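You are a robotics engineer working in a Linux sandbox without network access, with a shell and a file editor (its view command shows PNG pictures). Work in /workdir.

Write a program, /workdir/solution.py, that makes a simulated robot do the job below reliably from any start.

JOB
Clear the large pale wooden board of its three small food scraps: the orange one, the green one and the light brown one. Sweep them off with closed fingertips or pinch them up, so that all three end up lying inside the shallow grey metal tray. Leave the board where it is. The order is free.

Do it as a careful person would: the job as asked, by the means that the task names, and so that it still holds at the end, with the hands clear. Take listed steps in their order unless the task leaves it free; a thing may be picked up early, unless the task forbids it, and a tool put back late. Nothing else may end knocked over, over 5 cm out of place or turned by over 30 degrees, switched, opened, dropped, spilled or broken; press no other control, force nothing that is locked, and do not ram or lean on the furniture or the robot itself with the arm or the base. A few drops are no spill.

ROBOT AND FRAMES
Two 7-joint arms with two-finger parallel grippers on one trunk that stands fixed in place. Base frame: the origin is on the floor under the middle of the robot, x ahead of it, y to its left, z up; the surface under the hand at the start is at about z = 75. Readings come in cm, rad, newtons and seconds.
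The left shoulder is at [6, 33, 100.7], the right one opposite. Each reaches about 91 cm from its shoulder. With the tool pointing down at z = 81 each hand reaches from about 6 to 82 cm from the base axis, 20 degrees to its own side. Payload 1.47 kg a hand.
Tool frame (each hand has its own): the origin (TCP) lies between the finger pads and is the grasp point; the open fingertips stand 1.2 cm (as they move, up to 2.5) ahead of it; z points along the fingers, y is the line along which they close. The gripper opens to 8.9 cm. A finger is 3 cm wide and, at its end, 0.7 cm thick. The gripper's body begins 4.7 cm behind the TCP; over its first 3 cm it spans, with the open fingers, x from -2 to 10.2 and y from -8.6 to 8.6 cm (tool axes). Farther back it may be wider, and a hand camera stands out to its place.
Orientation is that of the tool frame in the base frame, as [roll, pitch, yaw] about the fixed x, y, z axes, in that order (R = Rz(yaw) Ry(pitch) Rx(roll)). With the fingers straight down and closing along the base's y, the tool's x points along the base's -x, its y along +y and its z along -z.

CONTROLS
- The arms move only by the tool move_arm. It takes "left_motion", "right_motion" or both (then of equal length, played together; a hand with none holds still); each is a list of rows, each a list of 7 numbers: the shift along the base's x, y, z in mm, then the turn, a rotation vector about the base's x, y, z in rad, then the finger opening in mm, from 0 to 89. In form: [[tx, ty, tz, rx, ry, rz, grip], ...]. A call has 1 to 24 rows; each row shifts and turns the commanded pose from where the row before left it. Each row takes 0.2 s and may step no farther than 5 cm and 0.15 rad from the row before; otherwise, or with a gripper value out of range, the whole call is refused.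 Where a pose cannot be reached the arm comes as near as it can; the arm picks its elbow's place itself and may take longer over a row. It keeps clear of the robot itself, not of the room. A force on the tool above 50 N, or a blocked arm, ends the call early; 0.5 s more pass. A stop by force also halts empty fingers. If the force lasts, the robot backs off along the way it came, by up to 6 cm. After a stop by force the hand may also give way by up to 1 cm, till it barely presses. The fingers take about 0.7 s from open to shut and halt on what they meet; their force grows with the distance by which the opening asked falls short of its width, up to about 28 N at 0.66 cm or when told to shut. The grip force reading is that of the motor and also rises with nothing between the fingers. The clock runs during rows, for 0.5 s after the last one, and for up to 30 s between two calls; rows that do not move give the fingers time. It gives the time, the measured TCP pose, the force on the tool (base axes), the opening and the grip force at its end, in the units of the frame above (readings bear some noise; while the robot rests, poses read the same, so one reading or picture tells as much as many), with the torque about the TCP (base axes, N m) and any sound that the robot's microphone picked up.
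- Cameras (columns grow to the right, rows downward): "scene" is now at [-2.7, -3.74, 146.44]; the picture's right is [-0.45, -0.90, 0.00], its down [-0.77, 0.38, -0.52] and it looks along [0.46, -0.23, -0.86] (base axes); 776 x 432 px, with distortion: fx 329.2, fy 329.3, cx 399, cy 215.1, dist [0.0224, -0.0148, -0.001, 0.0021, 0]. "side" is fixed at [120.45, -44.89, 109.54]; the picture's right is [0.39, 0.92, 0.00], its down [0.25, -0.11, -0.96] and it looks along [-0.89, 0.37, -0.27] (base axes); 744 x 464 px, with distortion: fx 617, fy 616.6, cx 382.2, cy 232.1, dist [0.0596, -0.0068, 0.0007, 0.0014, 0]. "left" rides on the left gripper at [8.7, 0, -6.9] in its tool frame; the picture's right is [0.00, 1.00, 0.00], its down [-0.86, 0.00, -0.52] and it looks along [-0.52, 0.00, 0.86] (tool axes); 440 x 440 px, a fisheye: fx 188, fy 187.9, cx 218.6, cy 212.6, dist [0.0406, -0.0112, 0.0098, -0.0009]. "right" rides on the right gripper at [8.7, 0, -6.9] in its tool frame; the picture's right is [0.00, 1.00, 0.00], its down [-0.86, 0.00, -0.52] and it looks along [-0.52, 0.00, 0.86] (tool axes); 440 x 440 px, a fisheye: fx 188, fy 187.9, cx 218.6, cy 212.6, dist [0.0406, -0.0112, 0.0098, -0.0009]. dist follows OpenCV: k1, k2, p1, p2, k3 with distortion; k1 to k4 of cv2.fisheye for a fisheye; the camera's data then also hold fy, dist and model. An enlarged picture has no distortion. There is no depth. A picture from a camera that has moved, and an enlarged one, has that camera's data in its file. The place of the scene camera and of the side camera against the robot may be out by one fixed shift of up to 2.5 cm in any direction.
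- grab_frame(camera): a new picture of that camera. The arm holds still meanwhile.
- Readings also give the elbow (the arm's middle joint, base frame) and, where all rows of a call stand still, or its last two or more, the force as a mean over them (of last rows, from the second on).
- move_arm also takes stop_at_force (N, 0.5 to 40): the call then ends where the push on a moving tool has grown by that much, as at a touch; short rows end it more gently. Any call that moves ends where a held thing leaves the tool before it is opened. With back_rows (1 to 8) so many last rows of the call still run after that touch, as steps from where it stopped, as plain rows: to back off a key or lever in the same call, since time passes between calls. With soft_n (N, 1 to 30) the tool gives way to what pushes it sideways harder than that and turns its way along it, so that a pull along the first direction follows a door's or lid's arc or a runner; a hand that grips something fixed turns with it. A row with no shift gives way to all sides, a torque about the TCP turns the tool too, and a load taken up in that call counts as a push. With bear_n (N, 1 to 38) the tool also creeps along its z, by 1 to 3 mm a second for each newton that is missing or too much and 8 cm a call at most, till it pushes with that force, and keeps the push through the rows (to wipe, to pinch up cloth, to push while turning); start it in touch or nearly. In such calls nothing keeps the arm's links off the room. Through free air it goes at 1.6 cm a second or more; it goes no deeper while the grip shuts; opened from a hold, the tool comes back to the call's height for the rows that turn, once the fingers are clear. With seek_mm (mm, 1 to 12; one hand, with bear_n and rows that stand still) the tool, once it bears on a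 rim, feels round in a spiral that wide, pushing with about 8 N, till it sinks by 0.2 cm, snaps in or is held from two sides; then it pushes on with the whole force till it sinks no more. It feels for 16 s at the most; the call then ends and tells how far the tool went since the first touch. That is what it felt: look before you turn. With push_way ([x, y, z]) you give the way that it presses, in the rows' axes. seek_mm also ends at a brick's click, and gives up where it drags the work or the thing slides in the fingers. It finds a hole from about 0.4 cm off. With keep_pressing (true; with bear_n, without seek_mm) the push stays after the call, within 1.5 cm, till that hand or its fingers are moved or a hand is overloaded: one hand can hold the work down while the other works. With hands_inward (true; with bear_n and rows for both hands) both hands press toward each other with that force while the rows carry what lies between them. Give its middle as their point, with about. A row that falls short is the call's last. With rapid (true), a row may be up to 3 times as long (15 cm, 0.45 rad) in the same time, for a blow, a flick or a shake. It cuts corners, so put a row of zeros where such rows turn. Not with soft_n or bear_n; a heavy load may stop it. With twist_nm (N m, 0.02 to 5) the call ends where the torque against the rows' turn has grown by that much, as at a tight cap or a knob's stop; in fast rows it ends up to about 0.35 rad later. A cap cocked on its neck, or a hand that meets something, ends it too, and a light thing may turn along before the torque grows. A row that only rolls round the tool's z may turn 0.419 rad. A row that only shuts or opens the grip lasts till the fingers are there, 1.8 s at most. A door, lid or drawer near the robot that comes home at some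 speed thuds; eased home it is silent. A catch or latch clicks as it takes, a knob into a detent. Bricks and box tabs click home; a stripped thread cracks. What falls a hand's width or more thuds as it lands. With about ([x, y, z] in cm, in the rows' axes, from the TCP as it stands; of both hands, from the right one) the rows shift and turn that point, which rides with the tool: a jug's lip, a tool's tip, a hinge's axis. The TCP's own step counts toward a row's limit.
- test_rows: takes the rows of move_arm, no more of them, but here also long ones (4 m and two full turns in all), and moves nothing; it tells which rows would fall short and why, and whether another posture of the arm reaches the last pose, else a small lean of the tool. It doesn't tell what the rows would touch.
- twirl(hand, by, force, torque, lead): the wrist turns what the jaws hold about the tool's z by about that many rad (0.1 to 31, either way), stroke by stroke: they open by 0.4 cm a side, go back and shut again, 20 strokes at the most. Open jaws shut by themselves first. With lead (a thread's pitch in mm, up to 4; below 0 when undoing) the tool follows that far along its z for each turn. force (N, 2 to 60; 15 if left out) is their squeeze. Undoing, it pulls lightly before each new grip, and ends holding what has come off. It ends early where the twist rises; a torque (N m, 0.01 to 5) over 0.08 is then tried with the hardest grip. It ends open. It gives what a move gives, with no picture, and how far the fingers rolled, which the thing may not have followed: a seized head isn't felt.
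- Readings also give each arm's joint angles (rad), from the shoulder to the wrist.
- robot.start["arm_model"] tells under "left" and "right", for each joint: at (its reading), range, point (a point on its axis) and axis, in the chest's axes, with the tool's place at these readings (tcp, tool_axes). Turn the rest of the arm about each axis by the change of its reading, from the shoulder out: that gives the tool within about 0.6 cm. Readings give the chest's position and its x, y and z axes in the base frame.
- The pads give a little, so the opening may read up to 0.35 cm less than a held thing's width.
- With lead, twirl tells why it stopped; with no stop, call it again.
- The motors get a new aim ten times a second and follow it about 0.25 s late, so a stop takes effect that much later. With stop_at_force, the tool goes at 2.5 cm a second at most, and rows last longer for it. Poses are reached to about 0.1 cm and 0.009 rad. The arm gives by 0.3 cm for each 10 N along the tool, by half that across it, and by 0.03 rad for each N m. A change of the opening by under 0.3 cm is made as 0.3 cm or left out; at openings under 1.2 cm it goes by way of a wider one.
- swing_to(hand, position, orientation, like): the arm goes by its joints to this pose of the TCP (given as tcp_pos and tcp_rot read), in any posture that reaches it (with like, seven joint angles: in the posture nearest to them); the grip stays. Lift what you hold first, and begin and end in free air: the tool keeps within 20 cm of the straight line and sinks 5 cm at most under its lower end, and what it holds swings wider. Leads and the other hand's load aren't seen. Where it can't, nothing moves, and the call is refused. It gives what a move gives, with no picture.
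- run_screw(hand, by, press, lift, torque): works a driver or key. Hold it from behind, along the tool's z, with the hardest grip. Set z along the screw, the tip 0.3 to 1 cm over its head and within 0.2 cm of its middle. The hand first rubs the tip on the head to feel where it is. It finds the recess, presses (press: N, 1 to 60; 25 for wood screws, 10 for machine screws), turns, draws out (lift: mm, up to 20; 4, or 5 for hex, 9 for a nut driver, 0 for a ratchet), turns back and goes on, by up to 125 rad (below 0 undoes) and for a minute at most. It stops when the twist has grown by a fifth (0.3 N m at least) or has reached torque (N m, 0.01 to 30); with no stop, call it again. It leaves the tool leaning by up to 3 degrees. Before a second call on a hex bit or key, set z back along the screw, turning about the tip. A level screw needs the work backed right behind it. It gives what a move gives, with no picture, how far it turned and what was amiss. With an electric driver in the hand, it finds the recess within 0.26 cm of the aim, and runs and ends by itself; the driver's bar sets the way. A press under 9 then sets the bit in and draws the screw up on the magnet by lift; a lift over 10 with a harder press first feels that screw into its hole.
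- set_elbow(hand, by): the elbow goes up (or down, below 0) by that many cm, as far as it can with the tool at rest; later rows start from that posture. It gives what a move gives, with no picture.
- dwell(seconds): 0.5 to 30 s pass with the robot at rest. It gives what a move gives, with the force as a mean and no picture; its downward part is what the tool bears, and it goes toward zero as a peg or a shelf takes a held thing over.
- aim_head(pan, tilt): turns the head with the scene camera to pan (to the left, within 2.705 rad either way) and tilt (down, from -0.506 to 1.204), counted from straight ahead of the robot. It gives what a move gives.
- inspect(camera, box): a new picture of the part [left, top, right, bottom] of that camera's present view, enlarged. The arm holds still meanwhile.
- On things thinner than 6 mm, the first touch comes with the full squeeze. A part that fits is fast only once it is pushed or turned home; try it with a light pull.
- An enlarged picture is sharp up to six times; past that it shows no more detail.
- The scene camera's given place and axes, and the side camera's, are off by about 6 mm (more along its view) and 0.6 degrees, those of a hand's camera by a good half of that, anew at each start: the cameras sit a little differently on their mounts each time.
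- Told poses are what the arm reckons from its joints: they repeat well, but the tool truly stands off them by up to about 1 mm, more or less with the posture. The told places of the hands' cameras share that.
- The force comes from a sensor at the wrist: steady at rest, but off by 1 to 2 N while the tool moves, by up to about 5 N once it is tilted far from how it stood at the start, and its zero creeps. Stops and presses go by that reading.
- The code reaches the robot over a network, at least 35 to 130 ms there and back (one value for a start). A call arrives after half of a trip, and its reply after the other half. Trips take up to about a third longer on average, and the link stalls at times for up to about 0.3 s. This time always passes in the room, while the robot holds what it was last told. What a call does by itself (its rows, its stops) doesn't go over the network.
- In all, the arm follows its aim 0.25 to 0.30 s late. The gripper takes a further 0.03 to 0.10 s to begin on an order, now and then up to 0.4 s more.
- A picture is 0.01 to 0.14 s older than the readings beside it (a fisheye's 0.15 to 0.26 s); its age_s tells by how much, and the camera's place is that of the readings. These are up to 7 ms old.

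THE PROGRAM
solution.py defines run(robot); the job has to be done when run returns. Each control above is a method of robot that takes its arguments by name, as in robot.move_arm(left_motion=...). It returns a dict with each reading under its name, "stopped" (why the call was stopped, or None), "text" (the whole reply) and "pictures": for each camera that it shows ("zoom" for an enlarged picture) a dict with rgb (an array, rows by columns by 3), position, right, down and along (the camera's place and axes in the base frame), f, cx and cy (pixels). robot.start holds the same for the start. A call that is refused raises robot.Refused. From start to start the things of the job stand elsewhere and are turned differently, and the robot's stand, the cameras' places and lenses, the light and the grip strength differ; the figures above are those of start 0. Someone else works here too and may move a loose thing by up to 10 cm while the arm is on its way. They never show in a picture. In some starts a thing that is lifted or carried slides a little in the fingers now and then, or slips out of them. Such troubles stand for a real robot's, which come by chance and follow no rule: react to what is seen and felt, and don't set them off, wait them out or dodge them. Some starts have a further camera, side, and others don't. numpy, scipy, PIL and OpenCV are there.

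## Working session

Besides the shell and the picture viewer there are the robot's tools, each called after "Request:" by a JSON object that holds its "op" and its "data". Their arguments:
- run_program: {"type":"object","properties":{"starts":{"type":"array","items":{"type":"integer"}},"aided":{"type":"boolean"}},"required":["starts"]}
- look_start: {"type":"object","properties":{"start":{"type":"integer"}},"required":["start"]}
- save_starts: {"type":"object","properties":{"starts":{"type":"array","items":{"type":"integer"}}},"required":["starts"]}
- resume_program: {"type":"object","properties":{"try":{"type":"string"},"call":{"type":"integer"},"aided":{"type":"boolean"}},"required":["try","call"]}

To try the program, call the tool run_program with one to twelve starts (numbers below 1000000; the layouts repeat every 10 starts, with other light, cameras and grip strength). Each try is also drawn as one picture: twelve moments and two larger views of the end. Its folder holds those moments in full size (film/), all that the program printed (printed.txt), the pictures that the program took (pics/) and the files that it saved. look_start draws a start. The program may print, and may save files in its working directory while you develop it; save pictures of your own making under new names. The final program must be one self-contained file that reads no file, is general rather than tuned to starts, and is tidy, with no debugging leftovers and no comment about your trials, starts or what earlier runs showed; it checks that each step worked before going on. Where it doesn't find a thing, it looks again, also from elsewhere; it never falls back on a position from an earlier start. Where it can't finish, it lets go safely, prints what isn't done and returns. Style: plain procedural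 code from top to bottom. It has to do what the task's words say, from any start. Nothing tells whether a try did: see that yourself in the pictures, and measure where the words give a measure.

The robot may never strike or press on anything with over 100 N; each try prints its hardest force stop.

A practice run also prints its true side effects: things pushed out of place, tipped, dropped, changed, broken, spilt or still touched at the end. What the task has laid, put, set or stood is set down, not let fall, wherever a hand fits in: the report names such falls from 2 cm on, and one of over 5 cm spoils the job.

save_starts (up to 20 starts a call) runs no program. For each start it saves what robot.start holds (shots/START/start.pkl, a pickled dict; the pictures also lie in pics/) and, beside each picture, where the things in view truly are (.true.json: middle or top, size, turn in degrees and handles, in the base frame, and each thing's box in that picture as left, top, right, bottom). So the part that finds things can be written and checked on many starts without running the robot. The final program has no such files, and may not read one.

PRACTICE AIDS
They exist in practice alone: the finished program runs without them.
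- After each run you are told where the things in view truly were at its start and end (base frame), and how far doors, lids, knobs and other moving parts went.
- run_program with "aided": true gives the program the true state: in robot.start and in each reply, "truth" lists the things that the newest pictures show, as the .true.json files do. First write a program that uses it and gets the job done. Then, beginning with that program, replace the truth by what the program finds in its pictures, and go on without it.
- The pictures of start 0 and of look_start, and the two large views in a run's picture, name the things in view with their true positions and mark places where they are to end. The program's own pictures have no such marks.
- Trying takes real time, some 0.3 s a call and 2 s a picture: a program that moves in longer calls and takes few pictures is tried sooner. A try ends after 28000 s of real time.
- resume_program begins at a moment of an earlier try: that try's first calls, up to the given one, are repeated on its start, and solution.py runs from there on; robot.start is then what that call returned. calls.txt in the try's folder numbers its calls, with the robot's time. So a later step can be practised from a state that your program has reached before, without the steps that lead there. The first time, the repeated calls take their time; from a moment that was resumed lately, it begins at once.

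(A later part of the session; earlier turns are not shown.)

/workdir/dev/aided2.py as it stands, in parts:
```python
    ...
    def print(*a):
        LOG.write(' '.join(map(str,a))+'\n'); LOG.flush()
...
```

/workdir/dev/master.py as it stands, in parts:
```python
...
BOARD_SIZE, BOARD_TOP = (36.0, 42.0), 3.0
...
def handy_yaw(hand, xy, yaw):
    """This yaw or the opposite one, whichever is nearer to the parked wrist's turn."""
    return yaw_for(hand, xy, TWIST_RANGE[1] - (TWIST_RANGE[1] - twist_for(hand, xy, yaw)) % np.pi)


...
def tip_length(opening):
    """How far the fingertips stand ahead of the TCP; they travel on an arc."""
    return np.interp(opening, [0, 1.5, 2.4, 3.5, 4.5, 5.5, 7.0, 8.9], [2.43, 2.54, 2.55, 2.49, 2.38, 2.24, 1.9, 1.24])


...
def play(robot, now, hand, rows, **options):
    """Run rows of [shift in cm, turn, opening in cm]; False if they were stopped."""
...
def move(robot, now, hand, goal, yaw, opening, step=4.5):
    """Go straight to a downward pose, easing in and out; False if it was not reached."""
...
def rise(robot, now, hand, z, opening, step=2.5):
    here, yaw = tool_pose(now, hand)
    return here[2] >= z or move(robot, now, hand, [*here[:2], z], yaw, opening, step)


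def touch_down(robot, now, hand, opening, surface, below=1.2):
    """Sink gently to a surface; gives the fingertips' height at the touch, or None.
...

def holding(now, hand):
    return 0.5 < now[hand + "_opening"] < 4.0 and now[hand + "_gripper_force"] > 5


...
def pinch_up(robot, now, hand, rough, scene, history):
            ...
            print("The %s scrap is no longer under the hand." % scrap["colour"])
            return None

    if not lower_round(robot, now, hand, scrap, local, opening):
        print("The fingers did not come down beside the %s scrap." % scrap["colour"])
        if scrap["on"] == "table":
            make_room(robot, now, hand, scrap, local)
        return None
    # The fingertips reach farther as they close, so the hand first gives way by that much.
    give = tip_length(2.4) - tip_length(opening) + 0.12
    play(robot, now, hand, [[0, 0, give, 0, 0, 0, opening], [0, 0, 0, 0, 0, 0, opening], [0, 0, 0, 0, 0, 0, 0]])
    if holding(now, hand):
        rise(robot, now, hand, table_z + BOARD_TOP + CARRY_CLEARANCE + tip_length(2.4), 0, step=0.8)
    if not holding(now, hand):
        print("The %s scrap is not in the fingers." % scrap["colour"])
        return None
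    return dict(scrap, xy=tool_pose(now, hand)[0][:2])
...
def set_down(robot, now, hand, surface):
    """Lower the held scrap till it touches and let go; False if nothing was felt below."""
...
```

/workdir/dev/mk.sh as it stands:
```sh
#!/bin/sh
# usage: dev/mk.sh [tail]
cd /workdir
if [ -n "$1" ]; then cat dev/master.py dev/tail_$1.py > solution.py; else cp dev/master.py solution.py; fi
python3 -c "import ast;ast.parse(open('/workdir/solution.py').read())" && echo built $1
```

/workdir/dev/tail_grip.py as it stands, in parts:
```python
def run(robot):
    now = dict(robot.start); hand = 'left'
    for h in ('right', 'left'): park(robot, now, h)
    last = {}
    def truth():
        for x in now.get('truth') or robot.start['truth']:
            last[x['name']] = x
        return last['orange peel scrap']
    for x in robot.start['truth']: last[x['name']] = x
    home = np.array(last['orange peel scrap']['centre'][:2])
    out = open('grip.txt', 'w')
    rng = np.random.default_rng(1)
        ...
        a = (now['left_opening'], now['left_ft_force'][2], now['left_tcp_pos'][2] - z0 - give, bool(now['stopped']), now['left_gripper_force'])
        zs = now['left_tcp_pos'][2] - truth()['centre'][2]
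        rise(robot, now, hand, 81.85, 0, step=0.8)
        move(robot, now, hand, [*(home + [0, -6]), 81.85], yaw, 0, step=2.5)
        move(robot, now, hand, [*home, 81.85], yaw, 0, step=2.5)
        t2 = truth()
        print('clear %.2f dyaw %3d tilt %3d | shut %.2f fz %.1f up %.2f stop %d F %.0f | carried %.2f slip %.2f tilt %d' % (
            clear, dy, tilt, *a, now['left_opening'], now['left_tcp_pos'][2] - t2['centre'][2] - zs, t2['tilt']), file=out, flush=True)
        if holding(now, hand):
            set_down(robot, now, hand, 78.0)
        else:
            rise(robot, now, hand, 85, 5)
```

Request:
{"op": "run_program", "data": {"starts": [274,227,0], "aided": true}}

```text
start 274: the program ran to its end; ended at 489 s after 220 calls; force stops 0; side effects: none; picture: runs/029_start274/film.png
truly, at the start (base frame, cm): orange peel scrap middle [42.5, 20.5, 78.8], turned 90.0 degrees; cookie sheet middle [42.6, -26.2, 76.0], turned 9.0 degrees; potato scrap middle [47.7, 11.6, 78.7], turned 91.0 degrees; lime scrap middle [54.4, 23.4, 78.7], turned 90.0 degrees; spare shelf board middle [52.5, 15.5, 76.5], turned -180.0 degrees; orange middle [65.3, -22.5, 78.8]; apple middle [70.0, -15.3, 78.8], turned 90.0 degrees; fruit bowl middle [70.0, -20.0, 78.6], turned 90.0 degrees; apple middle [74.1, -22.3, 78.8], turned -170.0 degrees; water bill envelope middle [47.0, 53.0, 75.2], turned 96.0 degrees; calculator TOTAL key middle [69.3, 39.7, 76.8], slid to -0.0 (shut 0.0, open 0.2)
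truly, at the end (base frame, cm): orange peel scrap middle [42.5, 20.5, 78.8], turned 125.0 degrees; cookie sheet middle [42.6, -26.2, 76.0], turned 9.0 degrees; potato scrap middle [47.7, 11.6, 78.7], turned 91.0 degrees; lime scrap middle [54.4, 23.4, 78.7], turned 90.0 degrees; spare shelf board middle [52.5, 15.5, 76.5], turned -180.0 degrees; calculator TOTAL key middle [69.3, 39.7, 76.8], slid to -0.0 (shut 0.0, open 0.2); water bill envelope middle [47.0, 53.0, 75.2], turned 96.0 degrees; calculator TIMES key middle [69.3, 42.9, 76.8], slid to -0.0 (shut 0.0, open 0.2); calculator PLUS key middle [72.0, 39.7, 76.8], slid to -0.0 (shut 0.0, open 0.2); calculator MINUS key middle [74.7, 39.7, 76.8], slid to -0.0 (shut 0.0, open 0.2); calculator CLEAR key middle [77.4, 39.7, 76.8], slid to -0.0 (shut 0.0, open 0.2); calculator 9 key middle [77.4, 42.9, 76.8], slid to -0.0 (shut 0.0, open 0.2); desk calculator middle [76.0, 44.5, 76.2], turned -90.0 degrees; orange middle [65.3, -22.5, 78.8]
truly, parts that move: calculator TOTAL key slides from 0 (shut) to 2 (open) mm: -0 at the start, -0 to -0 on the way, -0 at the end; calculator 00 key slides from 0 (shut) to 2 (open) mm: -0 at the start, -0 to -0 on the way, -0 at the end; calculator TIMES key slides from 0 (shut) to 2 (open) mm: -0 at the start, -0 to -0 on the way, -0 at the end; calculator 0 key slides from 0 (shut) to 2 (open) mm: -0 at the start, -0 to -0 on the way, -0 at the end; calculator 2 key slides from 0 (shut) to 2 (open) mm: -0 at the start, -0 to -0 on the way, -0 at the end; calculator 3 key slides from 0 (shut) to 2 (open) mm: -0 at the start, -0 to -0 on the way, -0 at the end; calculator 1 key slides from 0 (shut) to 2 (open) mm: -0 at the start, -0 to -0 on the way, -0 at the end; calculator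 PLUS key slides from 0 (shut) to 2 (open) mm: -0 at the start, -0 to -0 on the way, -0 at the end

start 227: the program ran to its end; ended at 484 s after 216 calls; force stops 0; side effects: none; picture: runs/029_start227/film.png
truly, at the start (base frame, cm): orange peel scrap middle [42.5, 20.5, 78.8], turned 90.0 degrees; cookie sheet middle [42.7, -28.3, 76.0], turned 16.0 degrees; potato scrap middle [47.7, 11.6, 78.7], turned 91.0 degrees; lime scrap middle [54.4, 23.4, 78.7], turned 90.0 degrees; spare shelf board middle [52.5, 15.5, 76.5], turned -180.0 degrees; water bill envelope middle [47.0, 53.0, 75.2], turned 96.0 degrees; orange middle [65.3, -22.5, 78.8]; apple middle [70.0, -15.3, 78.8], turned 90.0 degrees
truly, at the end (base frame, cm): orange peel scrap middle [42.5, 20.5, 78.8], turned 130.0 degrees; cookie sheet middle [42.7, -28.3, 76.0], turned 16.0 degrees; potato scrap middle [47.7, 11.6, 78.7], turned 91.0 degrees; lime scrap middle [54.4, 23.4, 78.7], turned 90.0 degrees; spare shelf board middle [52.5, 15.5, 76.5], turned 180.0 degrees; calculator TOTAL key middle [69.3, 39.7, 76.8], slid to -0.0 (shut 0.0, open 0.2); water bill envelope middle [47.0, 53.0, 75.2], turned 96.0 degrees; calculator TIMES key middle [69.3, 42.9, 76.8], slid to -0.0 (shut 0.0, open 0.2); calculator PLUS key middle [72.0, 39.7, 76.8], slid to -0.0 (shut 0.0, open 0.2); calculator 3 key middle [72.0, 42.9, 76.8], slid to -0.0 (shut 0.0, open 0.2); calculator 00 key middle [69.3, 46.1, 76.8], slid to -0.0 (shut 0.0, open 0.2); calculator MINUS key middle [74.7, 39.7, 76.8], slid to -0.0 (shut 0.0, open 0.2); calculator 2 key middle [72.0, 46.1, 76.8], slid to -0.0 (shut 0.0, open 0.2); calculator 6 key middle [74.7, 42.9, 76.8], slid to -0.0 (shut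 0.0, open 0.2); calculator 0 key middle [69.3, 49.3, 76.8], slid to -0.0 (shut 0.0, open 0.2); calculator CLEAR key middle [77.4, 39.7, 76.8], slid to -0.0 (shut 0.0, open 0.2)
truly, parts that move: calculator 00 key slides from 0 (shut) to 2 (open) mm: -0 at the start, -0 to -0 on the way, -0 at the end; calculator TIMES key slides from 0 (shut) to 2 (open) mm: -0 at the start, -0 to -0 on the way, -0 at the end; calculator 0 key slides from 0 (shut) to 2 (open) mm: -0 at the start, -0 to -0 on the way, -0 at the end; calculator TOTAL key slides from 0 (shut) to 2 (open) mm: -0 at the start, -0 to -0 on the way, -0 at the end; calculator 2 key slides from 0 (shut) to 2 (open) mm: -0 at the start, -0 to -0 on the way, -0 at the end; calculator 3 key slides from 0 (shut) to 2 (open) mm: -0 at the start, -0 to -0 on the way, -0 at the end; calculator 1 key slides from 0 (shut) to 2 (open) mm: -0 at the start, -0 to -0 on the way, -0 at the end; calculator PLUS key slides from 0 (shut) to 2 (open) mm: -0 at the start, -0 to -0 on the way, -0 at the end

start 0: the program ran to its end; ended at 464 s after 217 calls; force stops 0; side effects: none; picture: runs/029_start0/film.png
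truly, at the start (base frame, cm): orange peel scrap middle [47.5, 15.5, 78.8], turned 90.0 degrees; cookie sheet middle [47.9, -31.0, 76.0], turned -10.0 degrees; potato scrap middle [52.7, 6.6, 78.7], turned 91.0 degrees; lime scrap middle [59.4, 18.4, 78.7], turned 90.0 degrees; orange middle [70.3, -27.5, 78.8]; apple middle [75.0, -20.3, 78.8], turned 90.0 degrees; fruit bowl middle [75.0, -25.0, 78.6], turned 90.0 degrees; apple middle [79.1, -27.3, 78.8], turned -170.0 degrees; spare shelf board middle [57.5, 10.5, 76.5], turned -180.0 degrees; water bill envelope middle [52.0, 48.0, 75.2], turned 96.0 degrees
truly, at the end (base frame, cm): orange peel scrap middle [47.3, 16.0, 78.8], turned 135.0 degrees; cookie sheet middle [47.9, -31.0, 76.0], turned -10.0 degrees; potato scrap middle [52.7, 6.6, 78.7], turned 91.0 degrees; lime scrap middle [59.4, 18.4, 78.7], turned 90.0 degrees; spare shelf board middle [57.5, 10.5, 76.5], turned -180.0 degrees; calculator TOTAL key middle [74.3, 34.7, 76.8], slid to -0.0 (shut 0.0, open 0.2); water bill envelope middle [52.0, 48.0, 75.2], turned 96.0 degrees; calculator TIMES key middle [74.3, 37.9, 76.8], slid to -0.0 (shut 0.0, open 0.2); calculator PLUS key middle [77.0, 34.7, 76.8], slid to -0.0 (shut 0.0, open 0.2); calculator 3 key middle [77.0, 37.9, 76.8], slid to -0.0 (shut 0.0, open 0.2); calculator 00 key middle [74.3, 41.1, 76.8], slid to -0.0 (shut 0.0, open 0.2); calculator 2 key middle [77.0, 41.1, 76.8], slid to -0.0 (shut 0.0, open 0.2); calculator 0 key middle [74.3, 44.3, 76.8], slid to -0.0 (shut 0.0, open 0.2); desk calculator middle [81.0, 39.5, 76.2], turned -90.0 degrees; orange middle [70.3, -27.5, 78.8]
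truly, parts that move: calculator 0 key slides from 0 (shut) to 2 (open) mm: -0 at the start, -0 to -0 on the way, -0 at the end; calculator TOTAL key slides from 0 (shut) to 2 (open) mm: -0 at the start, -0 to -0 on the way, -0 at the end; calculator TIMES key slides from 0 (shut) to 2 (open) mm: -0 at the start, -0 to -0 on the way, -0 at the end; calculator PLUS key slides from 0 (shut) to 2 (open) mm: -0 at the start, -0 to -0 on the way, -0 at the end; calculator 3 key slides from 0 (shut) to 2 (open) mm: -0 at the start, -0 to -0 on the way, -0 at the end; calculator 00 key slides from 0 (shut) to 2 (open) mm: -0 at the start, -0 to -0 on the way, -0 at the end; calculator MINUS key slides from 0 (shut) to 2 (open) mm: -0 at the start, -0 to -0 on the way, -0 at the end; calculator 2 key slides from 0 (shut) to 2 (open) mm: -0 at the start, -0 to -0 on the way, -0 at the end
```

```bash
cd /workdir && for s in 274 227 0; do echo == $s; sort runs/029_start$s/grip.txt | sed 's/clear //; s/dyaw//; s/stop 0//; s/carried/c/' ; done
```

```text
== 274
0.00    0 tilt   5 | shut 2.32 fz -0.2 up -0.04  F 26 | c 2.32 slip 0.08 tilt 5
0.00    0 tilt   5 | shut 2.32 fz 0.0 up -0.01  F 25 | c 2.32 slip 0.03 tilt 6
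0.00   20 tilt   5 | shut 2.36 fz -0.7 up 0.04  F 25 | c 2.36 slip -0.03 tilt 5
0.00   20 tilt   5 | shut 2.40 fz -0.6 up 0.02  F 25 | c 2.40 slip 0.01 tilt 4
0.00   40 tilt   5 | shut 2.96 fz -0.2 up 0.04  F 27 | c 2.96 slip 0.00 tilt 5
0.00   40 tilt   5 | shut 2.96 fz -0.3 up 0.01  F 28 | c 2.96 slip 0.05 tilt 4
0.00   90 tilt   5 | shut 3.24 fz 1.5 up 0.04  F 25 | c 3.24 slip 0.07 tilt 5
0.00   90 tilt   5 | shut 3.24 fz 2.2 up 0.03  F 26 | c 3.24 slip 0.08 tilt 5
0.00  -20 tilt   5 | shut 2.20 fz -0.2 up 0.00  F 24 | c 2.16 slip 0.06 tilt 5
0.00  -20 tilt   5 | shut 2.20 fz -1.0 up 0.00  F 24 | c 2.20 slip 0.07 tilt 5
0.00  -40 tilt   5 | shut 2.28 fz -0.2 up -0.00  F 27 | c 2.28 slip 0.04 tilt 4
0.00  -40 tilt   5 | shut 2.28 fz -0.4 up -0.01  F 27 | c 2.28 slip -0.03 tilt 6
0.12    0 tilt   5 | shut 2.28 fz -0.9 up 0.00  F 24 | c 2.28 slip -0.02 tilt 2
0.12    0 tilt   5 | shut 2.32 fz -0.8 up 0.04  F 26 | c 2.32 slip -0.02 tilt 3
0.12   20 tilt   5 | shut 2.28 fz -0.7 up 0.05  F 25 | c 1.72 slip 0.67 tilt 38
0.12   20 tilt   5 | shut 2.40 fz -0.6 up 0.04  F 25 | c 2.40 slip 0.10 tilt 4
0.12   40 tilt   5 | shut 2.96 fz -0.2 up -0.00  F 27 | c 2.96 slip 0.01 tilt 4
0.12   40 tilt   5 | shut 2.96 fz -0.7 up -0.00  F 27 | c 2.96 slip 0.07 tilt 5
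0.12   90 tilt   5 | shut 3.24 fz -0.3 up 0.05  F 26 | c 3.24 slip -0.01 tilt 5
0.12   90 tilt   5 | shut 3.24 fz -0.6 up -0.02  F 26 | c 3.24 slip 0.07 tilt 5
0.12  -20 tilt   5 | shut 2.16 fz -0.7 up -0.05  F 25 | c 2.16 slip 0.05 tilt 8
0.12  -20 tilt   5 | shut 2.16 fz 0.0 up -0.01  F 23 | c 2.16 slip -0.04 tilt 8
0.12  -40 tilt   5 | shut 2.28 fz -0.6 up -0.00  F 26 | c 2.28 slip 0.06 tilt 6
0.12  -40 tilt   5 | shut 2.28 fz -0.7 up -0.04  F 27 | c 2.28 slip 0.01 tilt 5
== 227
0.00    0 tilt   5 | shut 2.28 fz 0.0 up -0.03  F 27 | c 2.28 slip 0.03 tilt 3
0.00    0 tilt   5 | shut 2.32 fz 0.3 up 0.02  F 26 | c 2.32 slip 0.01 tilt 5
0.00   20 tilt   5 | shut 2.36 fz 2.2 up 0.01  F 27 | c 2.36 slip 0.01 tilt 4
0.00   20 tilt   5 | shut 2.40 fz -0.1 up 0.03  F 25 | c 2.40 slip 0.05 tilt 4
0.00   40 tilt   5 | shut 2.96 fz 2.3 up 0.06  F 26 | c 2.92 slip -0.02 tilt 5
0.00   40 tilt   5 | shut 2.96 fz 2.7 up 0.05  F 27 | c 2.96 slip -0.02 tilt 5
0.00   90 tilt   5 | shut 3.24 fz 0.1 up 0.05  F 26 | c 3.24 slip 0.03 tilt 5
0.00   90 tilt   5 | shut 3.24 fz 2.4 up 0.03  F 26 | c 3.24 slip 0.06 tilt 5
0.00  -20 tilt   5 | shut 2.16 fz -0.2 up -0.02  F 26 | c 2.16 slip 0.00 tilt 16
0.00  -20 tilt   5 | shut 2.16 fz 0.3 up 0.02  F 26 | c 2.16 slip 0.05 tilt 4
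0.00  -40 tilt   5 | shut 2.28 fz -0.1 up 0.02  F 25 | c 2.28 slip 0.06 tilt 4
0.00  -40 tilt   5 | shut 2.28 fz 0.1 up -0.00  F 26 | c 2.28 slip 0.02 tilt 5
0.12    0 tilt   5 | shut 2.32 fz -0.1 up 0.01  F 26 | c 2.32 slip 0.05 tilt 5
0.12    0 tilt   5 | shut 2.32 fz -0.5 up -0.05  F 26 | c 2.32 slip 0.08 tilt 5
0.12   20 tilt   5 | shut 2.36 fz 0.1 up -0.03  F 25 | c 2.36 slip 0.08 tilt 4
0.12   20 tilt   5 | shut 2.40 fz 2.3 up 0.04  F 22 | c 2.40 slip 0.03 tilt 5
0.12   40 tilt   5 | shut 2.92 fz 0.1 up -0.03  F 26 | c 2.92 slip 0.01 tilt 4
0.12   40 tilt   5 | shut 2.96 fz 0.0 up 0.04  F 27 | c 2.96 slip 0.06 tilt 5
0.12   90 tilt   5 | shut 3.24 fz 0.1 up 0.04  F 28 | c 0.00 slip 1.30 tilt 5
0.12   90 tilt   5 | shut 3.24 fz 2.5 up 0.03  F 26 | c 3.24 slip 0.02 tilt 5
0.12  -20 tilt   5 | shut 2.16 fz -0.6 up 0.03  F 27 | c 2.16 slip -0.01 tilt 3
0.12  -20 tilt   5 | shut 2.16 fz 0.4 up -0.01  F 25 | c 2.16 slip -0.01 tilt 5
0.12  -40 tilt   5 | shut 2.28 fz -0.3 up 0.01  F 26 | c 2.28 slip 0.06 tilt 4
0.12  -40 tilt   5 | shut 2.28 fz -0.4 up -0.01  F 26 | c 2.28 slip -0.01 tilt 5
== 0
0.00    0 tilt   5 | shut 2.31 fz -0.1 up -0.02  F 25 | c 2.31 slip 0.04 tilt 6
0.00    0 tilt   5 | shut 2.31 fz 0.1 up 0.00  F 26 | c 2.24 slip -0.08 tilt 5
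0.00   20 tilt   5 | shut 2.37 fz 0.3 up -0.02  F 26 | c 2.37 slip 0.10 tilt 5
0.00   20 tilt   5 | shut 2.39 fz 0.3 up 0.04  F 25 | c 2.39 slip -0.01 tilt 3
0.00   40 tilt   5 | shut 2.91 fz 2.7 up 0.05  F 28 | c 2.16 slip -0.12 tilt 14
0.00   40 tilt   5 | shut 2.96 fz -0.1 up 0.02  F 27 | c 2.96 slip 0.08 tilt 5
0.00   90 tilt   5 | shut 3.25 fz 0.0 up 0.01  F 26 | c 3.25 slip 0.02 tilt 5
0.00   90 tilt   5 | shut 3.25 fz 0.4 up 0.02  F 25 | c 3.25 slip 0.09 tilt 5
0.00  -20 tilt   5 | shut 2.16 fz 0.1 up -0.02  F 27 | c 2.16 slip 0.02 tilt 1
0.00  -20 tilt   5 | shut 2.16 fz 0.1 up 0.02  F 26 | c 2.16 slip 0.09 tilt 8
0.00  -40 tilt   5 | shut 2.29 fz -0.1 up 0.05  F 27 | c 2.29 slip 0.05 tilt 4
0.00  -40 tilt   5 | shut 2.31 fz 0.0 up 0.03  F 24 | c 2.31 slip 0.08 tilt 4
0.12    0 tilt   5 | shut 2.31 fz -0.1 up -0.07  F 25 | c 2.31 slip 0.08 tilt 3
0.12    0 tilt   5 | shut 2.31 fz 0.1 up 0.02  F 25 | c 2.31 slip 0.06 tilt 4
0.12   20 tilt   5 | shut 2.37 fz -0.1 up 0.02  F 25 | c 2.37 slip 0.08 tilt 5
0.12   20 tilt   5 | shut 2.37 fz -0.2 up 0.02  F 27 | c 2.37 slip -0.05 tilt 4
0.12   40 tilt   5 | shut 2.16 fz 6.6 up 0.31  F 26 | c 1.69 slip 0.41 tilt 29
0.12   40 tilt   5 | shut 2.91 fz 0.1 up 0.05  F 27 | c 2.91 slip 0.05 tilt 4
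0.12   90 tilt   5 | shut 3.25 fz 0.1 up 0.05  F 26 | c 3.17 slip -0.02 tilt 9
0.12   90 tilt   5 | shut 3.25 fz 0.4 up -0.01  F 26 | c 3.25 slip 0.05 tilt 5
0.12  -20 tilt   5 | shut 2.16 fz 0.0 up 0.04  F 24 | c 2.16 slip -0.04 tilt 9
0.12  -20 tilt   5 | shut 2.16 fz 0.2 up -0.06  F 24 | c 2.16 slip -0.01 tilt 3
0.12  -40 tilt   5 | shut 2.29 fz -0.1 up -0.02  F 25 | c 0.00 slip 1.39 tilt 5
0.12  -40 tilt   5 | shut 2.29 fz 0.0 up 0.02  F 27 | c 0.00 slip 1.27 tilt 5
```

```bash
cd /workdir && python3 - <<'E'
s=open('dev/master.py').read()
a=s.index('    # The fingertips reach farther as they close'); b=s.index('    if holding(now, hand):\n        rise(robot, now, hand, table_z + BOARD_TOP + CARRY')
s=s[:a]+'    shut_low(robot, now, hand, opening)\n'+s[b:]
s=s.replace('''def holding(now, hand):''','''def shut_low(robot, now, hand, opening):
    """Shut the fingers slowly, their tips skimming the surface, so that they take a scrap below its widest part."""
    # The fingertips reach farther as they close, so the hand first gives way by nearly that much.
    give = tip_length(2.4) - tip_length(opening) - 0.04
    steps = [opening, *np.arange(opening - 0.6, 1.2, -0.6), 0]
    play(robot, now, hand, [[0, 0, give, 0, 0, 0, opening]] + [[0, 0, 0, 0, 0, 0, step] for step in steps])


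def holding(now, hand):''')
open('dev/master.py','w').write(s)
t=open('dev/tail_grip.py').read()
a=t.index('    last = {}')
t=t[:a]+'''    last = {x['name']: x for x in robot.start['truth']}
    def truth(name):
        for x in now.get('truth') or []:
            last[x['name']] = x
        return last[name]
    out = open('grip.txt', 'w')
    rng = np.random.default_rng(2)
    for name in ['orange peel scrap'] * 12 + ['potato scrap'] * 6 + ['lime scrap'] * 6:
        dy = rng.uniform(-30, 30)
        t = truth(name); xy = np.array(t['centre'][:2]); home = xy.copy(); tilt = t['tilt']
        xy = xy + rng.uniform(-0.6, 0.6, 2)
        yaw = handy_yaw(hand, xy, np.radians(t['yaw'] + dy))
        opening = 5.2
        move(robot, now, hand, [*xy, 83.0], yaw, opening)
        touch_down(robot, now, hand, opening, 78.0)
        t0 = now['time_s']
        shut_low(robot, now, hand, opening)
        a = (now['left_opening'], now['left_ft_force'][2], now['time_s'] - t0, bool(now['stopped']))
        zs = now['left_tcp_pos'][2] - truth(name)['centre'][2]
        rise(robot, now, hand, 81.85, 0, step=0.8)
        move(robot, now, hand, [*(home + [-3, 0]), 81.85], yaw, 0, step=2.5)
        move(robot, now, hand, [*xy, 81.85], yaw, 0, step=2.5)
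        t2 = truth(name)
        print('%s %3d t%3d | %.2f fz %.1f %.1fs st%d | %.2f slip %.2f t%d' % (
            name[:3], dy, tilt, *a, now['left_opening'], now['left_tcp_pos'][2] - t2['centre'][2] - zs, t2['tilt']), file=out, flush=True)
        if holding(now, hand):
            set_down(robot, now, hand, 78.0)
        else:
            rise(robot, now, hand, 85, 5)
'''
open('dev/tail_grip2.py','w').write(t)
E
dev/mk.sh grip2; awk 'length>120' dev/master.py
```

```text
built grip2
```

Request:
{"op": "run_program", "data": {"starts": [274,110], "aided": true}}

```text
start 274: the program ran to its end; ended at 450 s after 218 calls; force stops 0; side effects: none; picture: runs/030_start274/film.png
truly, at the start (base frame, cm): orange peel scrap middle [42.5, 20.5, 78.8], turned 90.0 degrees; cookie sheet middle [42.6, -26.2, 76.0], turned 9.0 degrees; potato scrap middle [47.7, 11.6, 78.7], turned 91.0 degrees; lime scrap middle [54.4, 23.4, 78.7], turned 90.0 degrees; spare shelf board middle [52.5, 15.5, 76.5], turned -180.0 degrees; orange middle [65.3, -22.5, 78.8]; apple middle [70.0, -15.3, 78.8], turned 90.0 degrees; fruit bowl middle [70.0, -20.0, 78.6], turned 90.0 degrees; apple middle [74.1, -22.3, 78.8], turned -170.0 degrees; water bill envelope middle [47.0, 53.0, 75.2], turned 96.0 degrees; calculator TOTAL key middle [69.3, 39.7, 76.8], slid to -0.0 (shut 0.0, open 0.2)
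truly, at the end (base frame, cm): orange peel scrap middle [42.9, 20.7, 78.8], turned 113.0 degrees; cookie sheet middle [42.6, -26.2, 76.0], turned 9.0 degrees; potato scrap middle [47.9, 12.2, 78.7], turned 60.0 degrees; lime scrap middle [53.8, 24.4, 78.7], turned 51.0 degrees; spare shelf board middle [52.5, 15.5, 76.5], turned -180.0 degrees; calculator TOTAL key middle [69.3, 39.7, 76.8], slid to -0.0 (shut 0.0, open 0.2); calculator PLUS key middle [72.0, 39.7, 76.8], slid to -0.0 (shut 0.0, open 0.2); calculator TIMES key middle [69.3, 42.9, 76.8], slid to -0.0 (shut 0.0, open 0.2); calculator MINUS key middle [74.7, 39.7, 76.8], slid to -0.0 (shut 0.0, open 0.2); calculator 3 key middle [72.0, 42.9, 76.8], slid to -0.0 (shut 0.0, open 0.2); calculator 00 key middle [69.3, 46.1, 76.8], slid to -0.0 (shut 0.0, open 0.2); calculator 6 key middle [74.7, 42.9, 76.8], slid to -0.0 (shut 0.0, open 0.2); calculator CLEAR key middle [77.4, 39.7, 76.8], slid to -0.0 (shut 0.0, open 0.2); calculator 2 key middle [72.0, 46.1, 76.8], slid to -0.0 (shut 0.0, open 0.2); calculator 0 key middle [69.3, 49.3, 76.8], slid to -0.0 (shut 0.0, open 0.2); calculator 9 key middle [77.4, 42.9, 76.8], slid to -0.0 (shut 0.0, open 0.2)
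truly, parts that move: calculator TOTAL key slides from 0 (shut) to 2 (open) mm: -0 at the start, -0 to -0 on the way, -0 at the end; calculator 00 key slides from 0 (shut) to 2 (open) mm: -0 at the start, -0 to -0 on the way, -0 at the end; calculator TIMES key slides from 0 (shut) to 2 (open) mm: -0 at the start, -0 to -0 on the way, -0 at the end; calculator 0 key slides from 0 (shut) to 2 (open) mm: -0 at the start, -0 to -0 on the way, -0 at the end; calculator 2 key slides from 0 (shut) to 2 (open) mm: -0 at the start, -0 to -0 on the way, -0 at the end; calculator 3 key slides from 0 (shut) to 2 (open) mm: -0 at the start, -0 to -0 on the way, -0 at the end; calculator 1 key slides from 0 (shut) to 2 (open) mm: -0 at the start, -0 to -0 on the way, -0 at the end; calculator PLUS key slides from 0 (shut) to 2 (open) mm: -0 at the start, -0 to -0 on the way, -0 at the end

start 110: the program ran to its end; ended at 453 s after 218 calls; force stops 0; side effects: none; picture: runs/030_start110/film.png
truly, at the start (base frame, cm): orange peel scrap middle [47.5, 15.5, 78.8], turned 90.0 degrees; cookie sheet middle [47.9, -31.0, 76.0], turned -10.0 degrees; potato scrap middle [52.7, 6.6, 78.7], turned 91.0 degrees; lime scrap middle [59.4, 18.4, 78.7], turned 90.0 degrees; calculator TOTAL key middle [74.3, 34.7, 76.8], slid to -0.0 (shut 0.0, open 0.2); spare shelf board middle [57.5, 10.5, 76.5], turned -180.0 degrees; calculator TIMES key middle [74.3, 37.9, 76.8], slid to -0.0 (shut 0.0, open 0.2); calculator PLUS key middle [77.0, 34.7, 76.8], slid to -0.0 (shut 0.0, open 0.2); calculator 00 key middle [74.3, 41.1, 76.8], slid to -0.0 (shut 0.0, open 0.2); calculator 3 key middle [77.0, 37.9, 76.8], slid to -0.0 (shut 0.0, open 0.2); calculator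 MINUS key middle [79.7, 34.7, 76.8], slid to -0.0 (shut 0.0, open 0.2); calculator 2 key middle [77.0, 41.1, 76.8], slid to -0.0 (shut 0.0, open 0.2); calculator 0 key middle [74.3, 44.3, 76.8], slid to -0.0 (shut 0.0, open 0.2); water bill envelope middle [52.0, 48.0, 75.2], turned 96.0 degrees; calculator 6 key middle [79.7, 37.9, 76.8], slid to -0.0 (shut 0.0, open 0.2); calculator 1 key middle [77.0, 44.3, 76.8], slid to -0.0 (shut 0.0, open 0.2)
truly, at the end (base frame, cm): orange peel scrap middle [48.0, 15.4, 78.8], turned 126.0 degrees; cookie sheet middle [47.9, -31.0, 76.0], turned -10.0 degrees; potato scrap middle [52.5, 7.6, 78.7], turned 58.0 degrees; lime scrap middle [59.0, 19.6, 78.7], turned 48.0 degrees; spare shelf board middle [57.5, 10.5, 76.5], turned -180.0 degrees; calculator TOTAL key middle [74.3, 34.7, 76.8], slid to -0.0 (shut 0.0, open 0.2); calculator PLUS key middle [77.0, 34.7, 76.8], slid to -0.0 (shut 0.0, open 0.2); calculator TIMES key middle [74.3, 37.9, 76.8], slid to -0.0 (shut 0.0, open 0.2); calculator MINUS key middle [79.7, 34.7, 76.8], slid to -0.0 (shut 0.0, open 0.2); calculator 3 key middle [77.0, 37.9, 76.8], slid to -0.0 (shut 0.0, open 0.2); calculator 00 key middle [74.3, 41.1, 76.8], slid to -0.0 (shut 0.0, open 0.2); calculator 6 key middle [79.7, 37.9, 76.8], slid to -0.0 (shut 0.0, open 0.2); calculator CLEAR key middle [82.4, 34.7, 76.8], slid to -0.0 (shut 0.0, open 0.2); calculator 2 key middle [77.0, 41.1, 76.8], slid to -0.0 (shut 0.0, open 0.2); calculator 0 key middle [74.3, 44.3, 76.8], slid to -0.0 (shut 0.0, open 0.2); calculator 9 key middle [82.4, 37.9, 76.8], slid to -0.0 (shut 0.0, open 0.2)
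truly, parts that move: calculator TOTAL key slides from 0 (shut) to 2 (open) mm: -0 at the start, -0 to -0 on the way, -0 at the end; calculator TIMES key slides from 0 (shut) to 2 (open) mm: -0 at the start, -0 to -0 on the way, -0 at the end; calculator PLUS key slides from 0 (shut) to 2 (open) mm: -0 at the start, -0 to -0 on the way, -0 at the end; calculator 00 key slides from 0 (shut) to 2 (open) mm: -0 at the start, -0 to -0 on the way, -0 at the end; calculator 3 key slides from 0 (shut) to 2 (open) mm: -0 at the start, -0 to -0 on the way, -0 at the end; calculator MINUS key slides from 0 (shut) to 2 (open) mm: -0 at the start, -0 to -0 on the way, -0 at the end; calculator 2 key slides from 0 (shut) to 2 (open) mm: -0 at the start, -0 to -0 on the way, -0 at the end; calculator 0 key slides from 0 (shut) to 2 (open) mm: -0 at the start, -0 to -0 on the way, -0 at the end
```

```bash
cd /workdir && paste runs/030_start274/grip.txt runs/030_start110/grip.txt
```

```text
ora -14 t  5 | 2.20 fz 0.1 3.8s st0 | 2.20 slip 0.04 t4	ora -14 t  5 | 2.20 fz 3.2 3.8s st0 | 2.20 slip -0.02 t7
ora -24 t  5 | 2.20 fz -0.1 3.8s st0 | 2.20 slip 0.08 t5	ora -24 t  5 | 2.20 fz 0.5 3.5s st0 | 2.20 slip 0.05 t5
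ora -18 t  5 | 2.20 fz -0.4 3.4s st0 | 2.20 slip -0.01 t5	ora -18 t  5 | 2.15 fz 0.7 4.2s st0 | 2.15 slip 0.04 t4
ora   9 t  5 | 2.36 fz -0.1 3.8s st0 | 2.36 slip 0.07 t4	ora   9 t  5 | 2.33 fz 0.2 3.7s st0 | 2.33 slip 0.00 t3
ora  -4 t  5 | 2.28 fz -0.2 3.1s st0 | 2.28 slip 0.00 t4	ora  -4 t  5 | 2.27 fz 0.3 3.7s st0 | 2.27 slip 0.04 t3
ora   7 t  5 | 2.28 fz -0.6 3.2s st0 | 2.28 slip -0.06 t1	ora   7 t  5 | 2.35 fz 0.5 3.7s st0 | 2.27 slip 0.00 t4
ora  -6 t  5 | 2.28 fz -0.2 2.9s st0 | 2.28 slip 0.08 t5	ora  -6 t  5 | 2.27 fz 2.7 3.4s st0 | 2.27 slip 0.02 t5
ora   0 t  5 | 2.24 fz 2.0 2.9s st0 | 2.24 slip 0.00 t3	ora   0 t  5 | 2.27 fz 0.6 3.1s st0 | 2.27 slip 0.03 t4
ora -10 t  5 | 2.20 fz -0.5 3.4s st0 | 2.20 slip 0.06 t3	ora -10 t  5 | 2.20 fz 0.8 2.8s st0 | 2.20 slip 0.05 t4
ora  11 t  5 | 2.32 fz -0.6 2.8s st0 | 2.32 slip -0.01 t4	ora  11 t  5 | 2.33 fz 0.6 2.8s st0 | 2.33 slip -0.06 t8
ora -17 t  5 | 2.16 fz -0.6 3.8s st0 | 2.16 slip 0.04 t4	ora -17 t  5 | 2.15 fz 0.9 2.5s st0 | 2.15 slip 0.06 t15
ora  20 t  5 | 2.40 fz -0.5 3.2s st0 | 2.40 slip 0.03 t4	ora  20 t  5 | 2.35 fz 1.1 2.8s st0 | 2.35 slip -0.04 t1
pot   0 t 13 | 2.12 fz -0.7 2.6s st0 | 2.12 slip -0.02 t13	pot   0 t 13 | 2.12 fz 0.6 3.3s st0 | 2.12 slip 0.03 t13
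pot  -3 t 13 | 2.12 fz -0.8 4.3s st0 | 2.12 slip 0.05 t14	pot  -3 t 13 | 2.12 fz 0.7 3.0s st0 | 2.12 slip -0.01 t14
pot  19 t 13 | 2.28 fz -0.6 2.8s st0 | 2.28 slip 0.05 t13	pot  19 t 13 | 2.27 fz 0.8 2.9s st0 | 2.27 slip 0.02 t13
pot  -9 t 13 | 2.12 fz -0.6 2.8s st0 | 2.12 slip 0.03 t18	pot  -9 t 13 | 2.12 fz 0.4 3.2s st0 | 2.12 slip -0.01 t24
pot -23 t 13 | 2.08 fz -0.6 3.7s st0 | 2.08 slip -0.02 t18	pot -23 t 13 | 2.05 fz 1.2 2.8s st0 | 1.75 slip -0.41 t44
pot  -2 t 13 | 2.12 fz -0.4 2.8s st0 | 2.12 slip 0.00 t13	pot  -2 t 13 | 2.12 fz 0.8 3.6s st0 | 2.12 slip -0.01 t13
lim  -6 t  8 | 2.24 fz -0.7 2.8s st0 | 2.24 slip -0.03 t12	lim  -6 t  8 | 2.25 fz 0.5 3.1s st0 | 2.25 slip -0.03 t11
lim  15 t  8 | 2.40 fz -0.5 3.2s st0 | 2.40 slip -0.03 t7	lim  15 t  8 | 2.40 fz 3.1 3.2s st0 | 2.40 slip 0.01 t8
lim -19 t  8 | 2.24 fz -0.3 2.9s st0 | 2.24 slip -0.03 t15	lim -19 t  8 | 2.27 fz 3.2 3.5s st0 | 2.25 slip 0.01 t20
lim -23 t  8 | 2.24 fz -0.4 3.7s st0 | 2.24 slip -0.03 t11	lim -23 t  8 | 2.25 fz 0.8 2.8s st0 | 2.25 slip -0.06 t16
lim -24 t  8 | 2.28 fz 1.6 2.7s st0 | 2.28 slip 0.01 t12	lim -24 t  8 | 2.45 fz 1.1 2.7s st0 | 2.27 slip 0.10 t13
lim   7 t  8 | 2.28 fz -0.1 3.2s st0 | 2.28 slip -0.09 t8	lim   7 t  8 | 2.27 fz 0.6 3.2s st0 | 2.27 slip -0.09 t8
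```

```bash
cd /workdir && dev/mk.sh
```

```text
built
```

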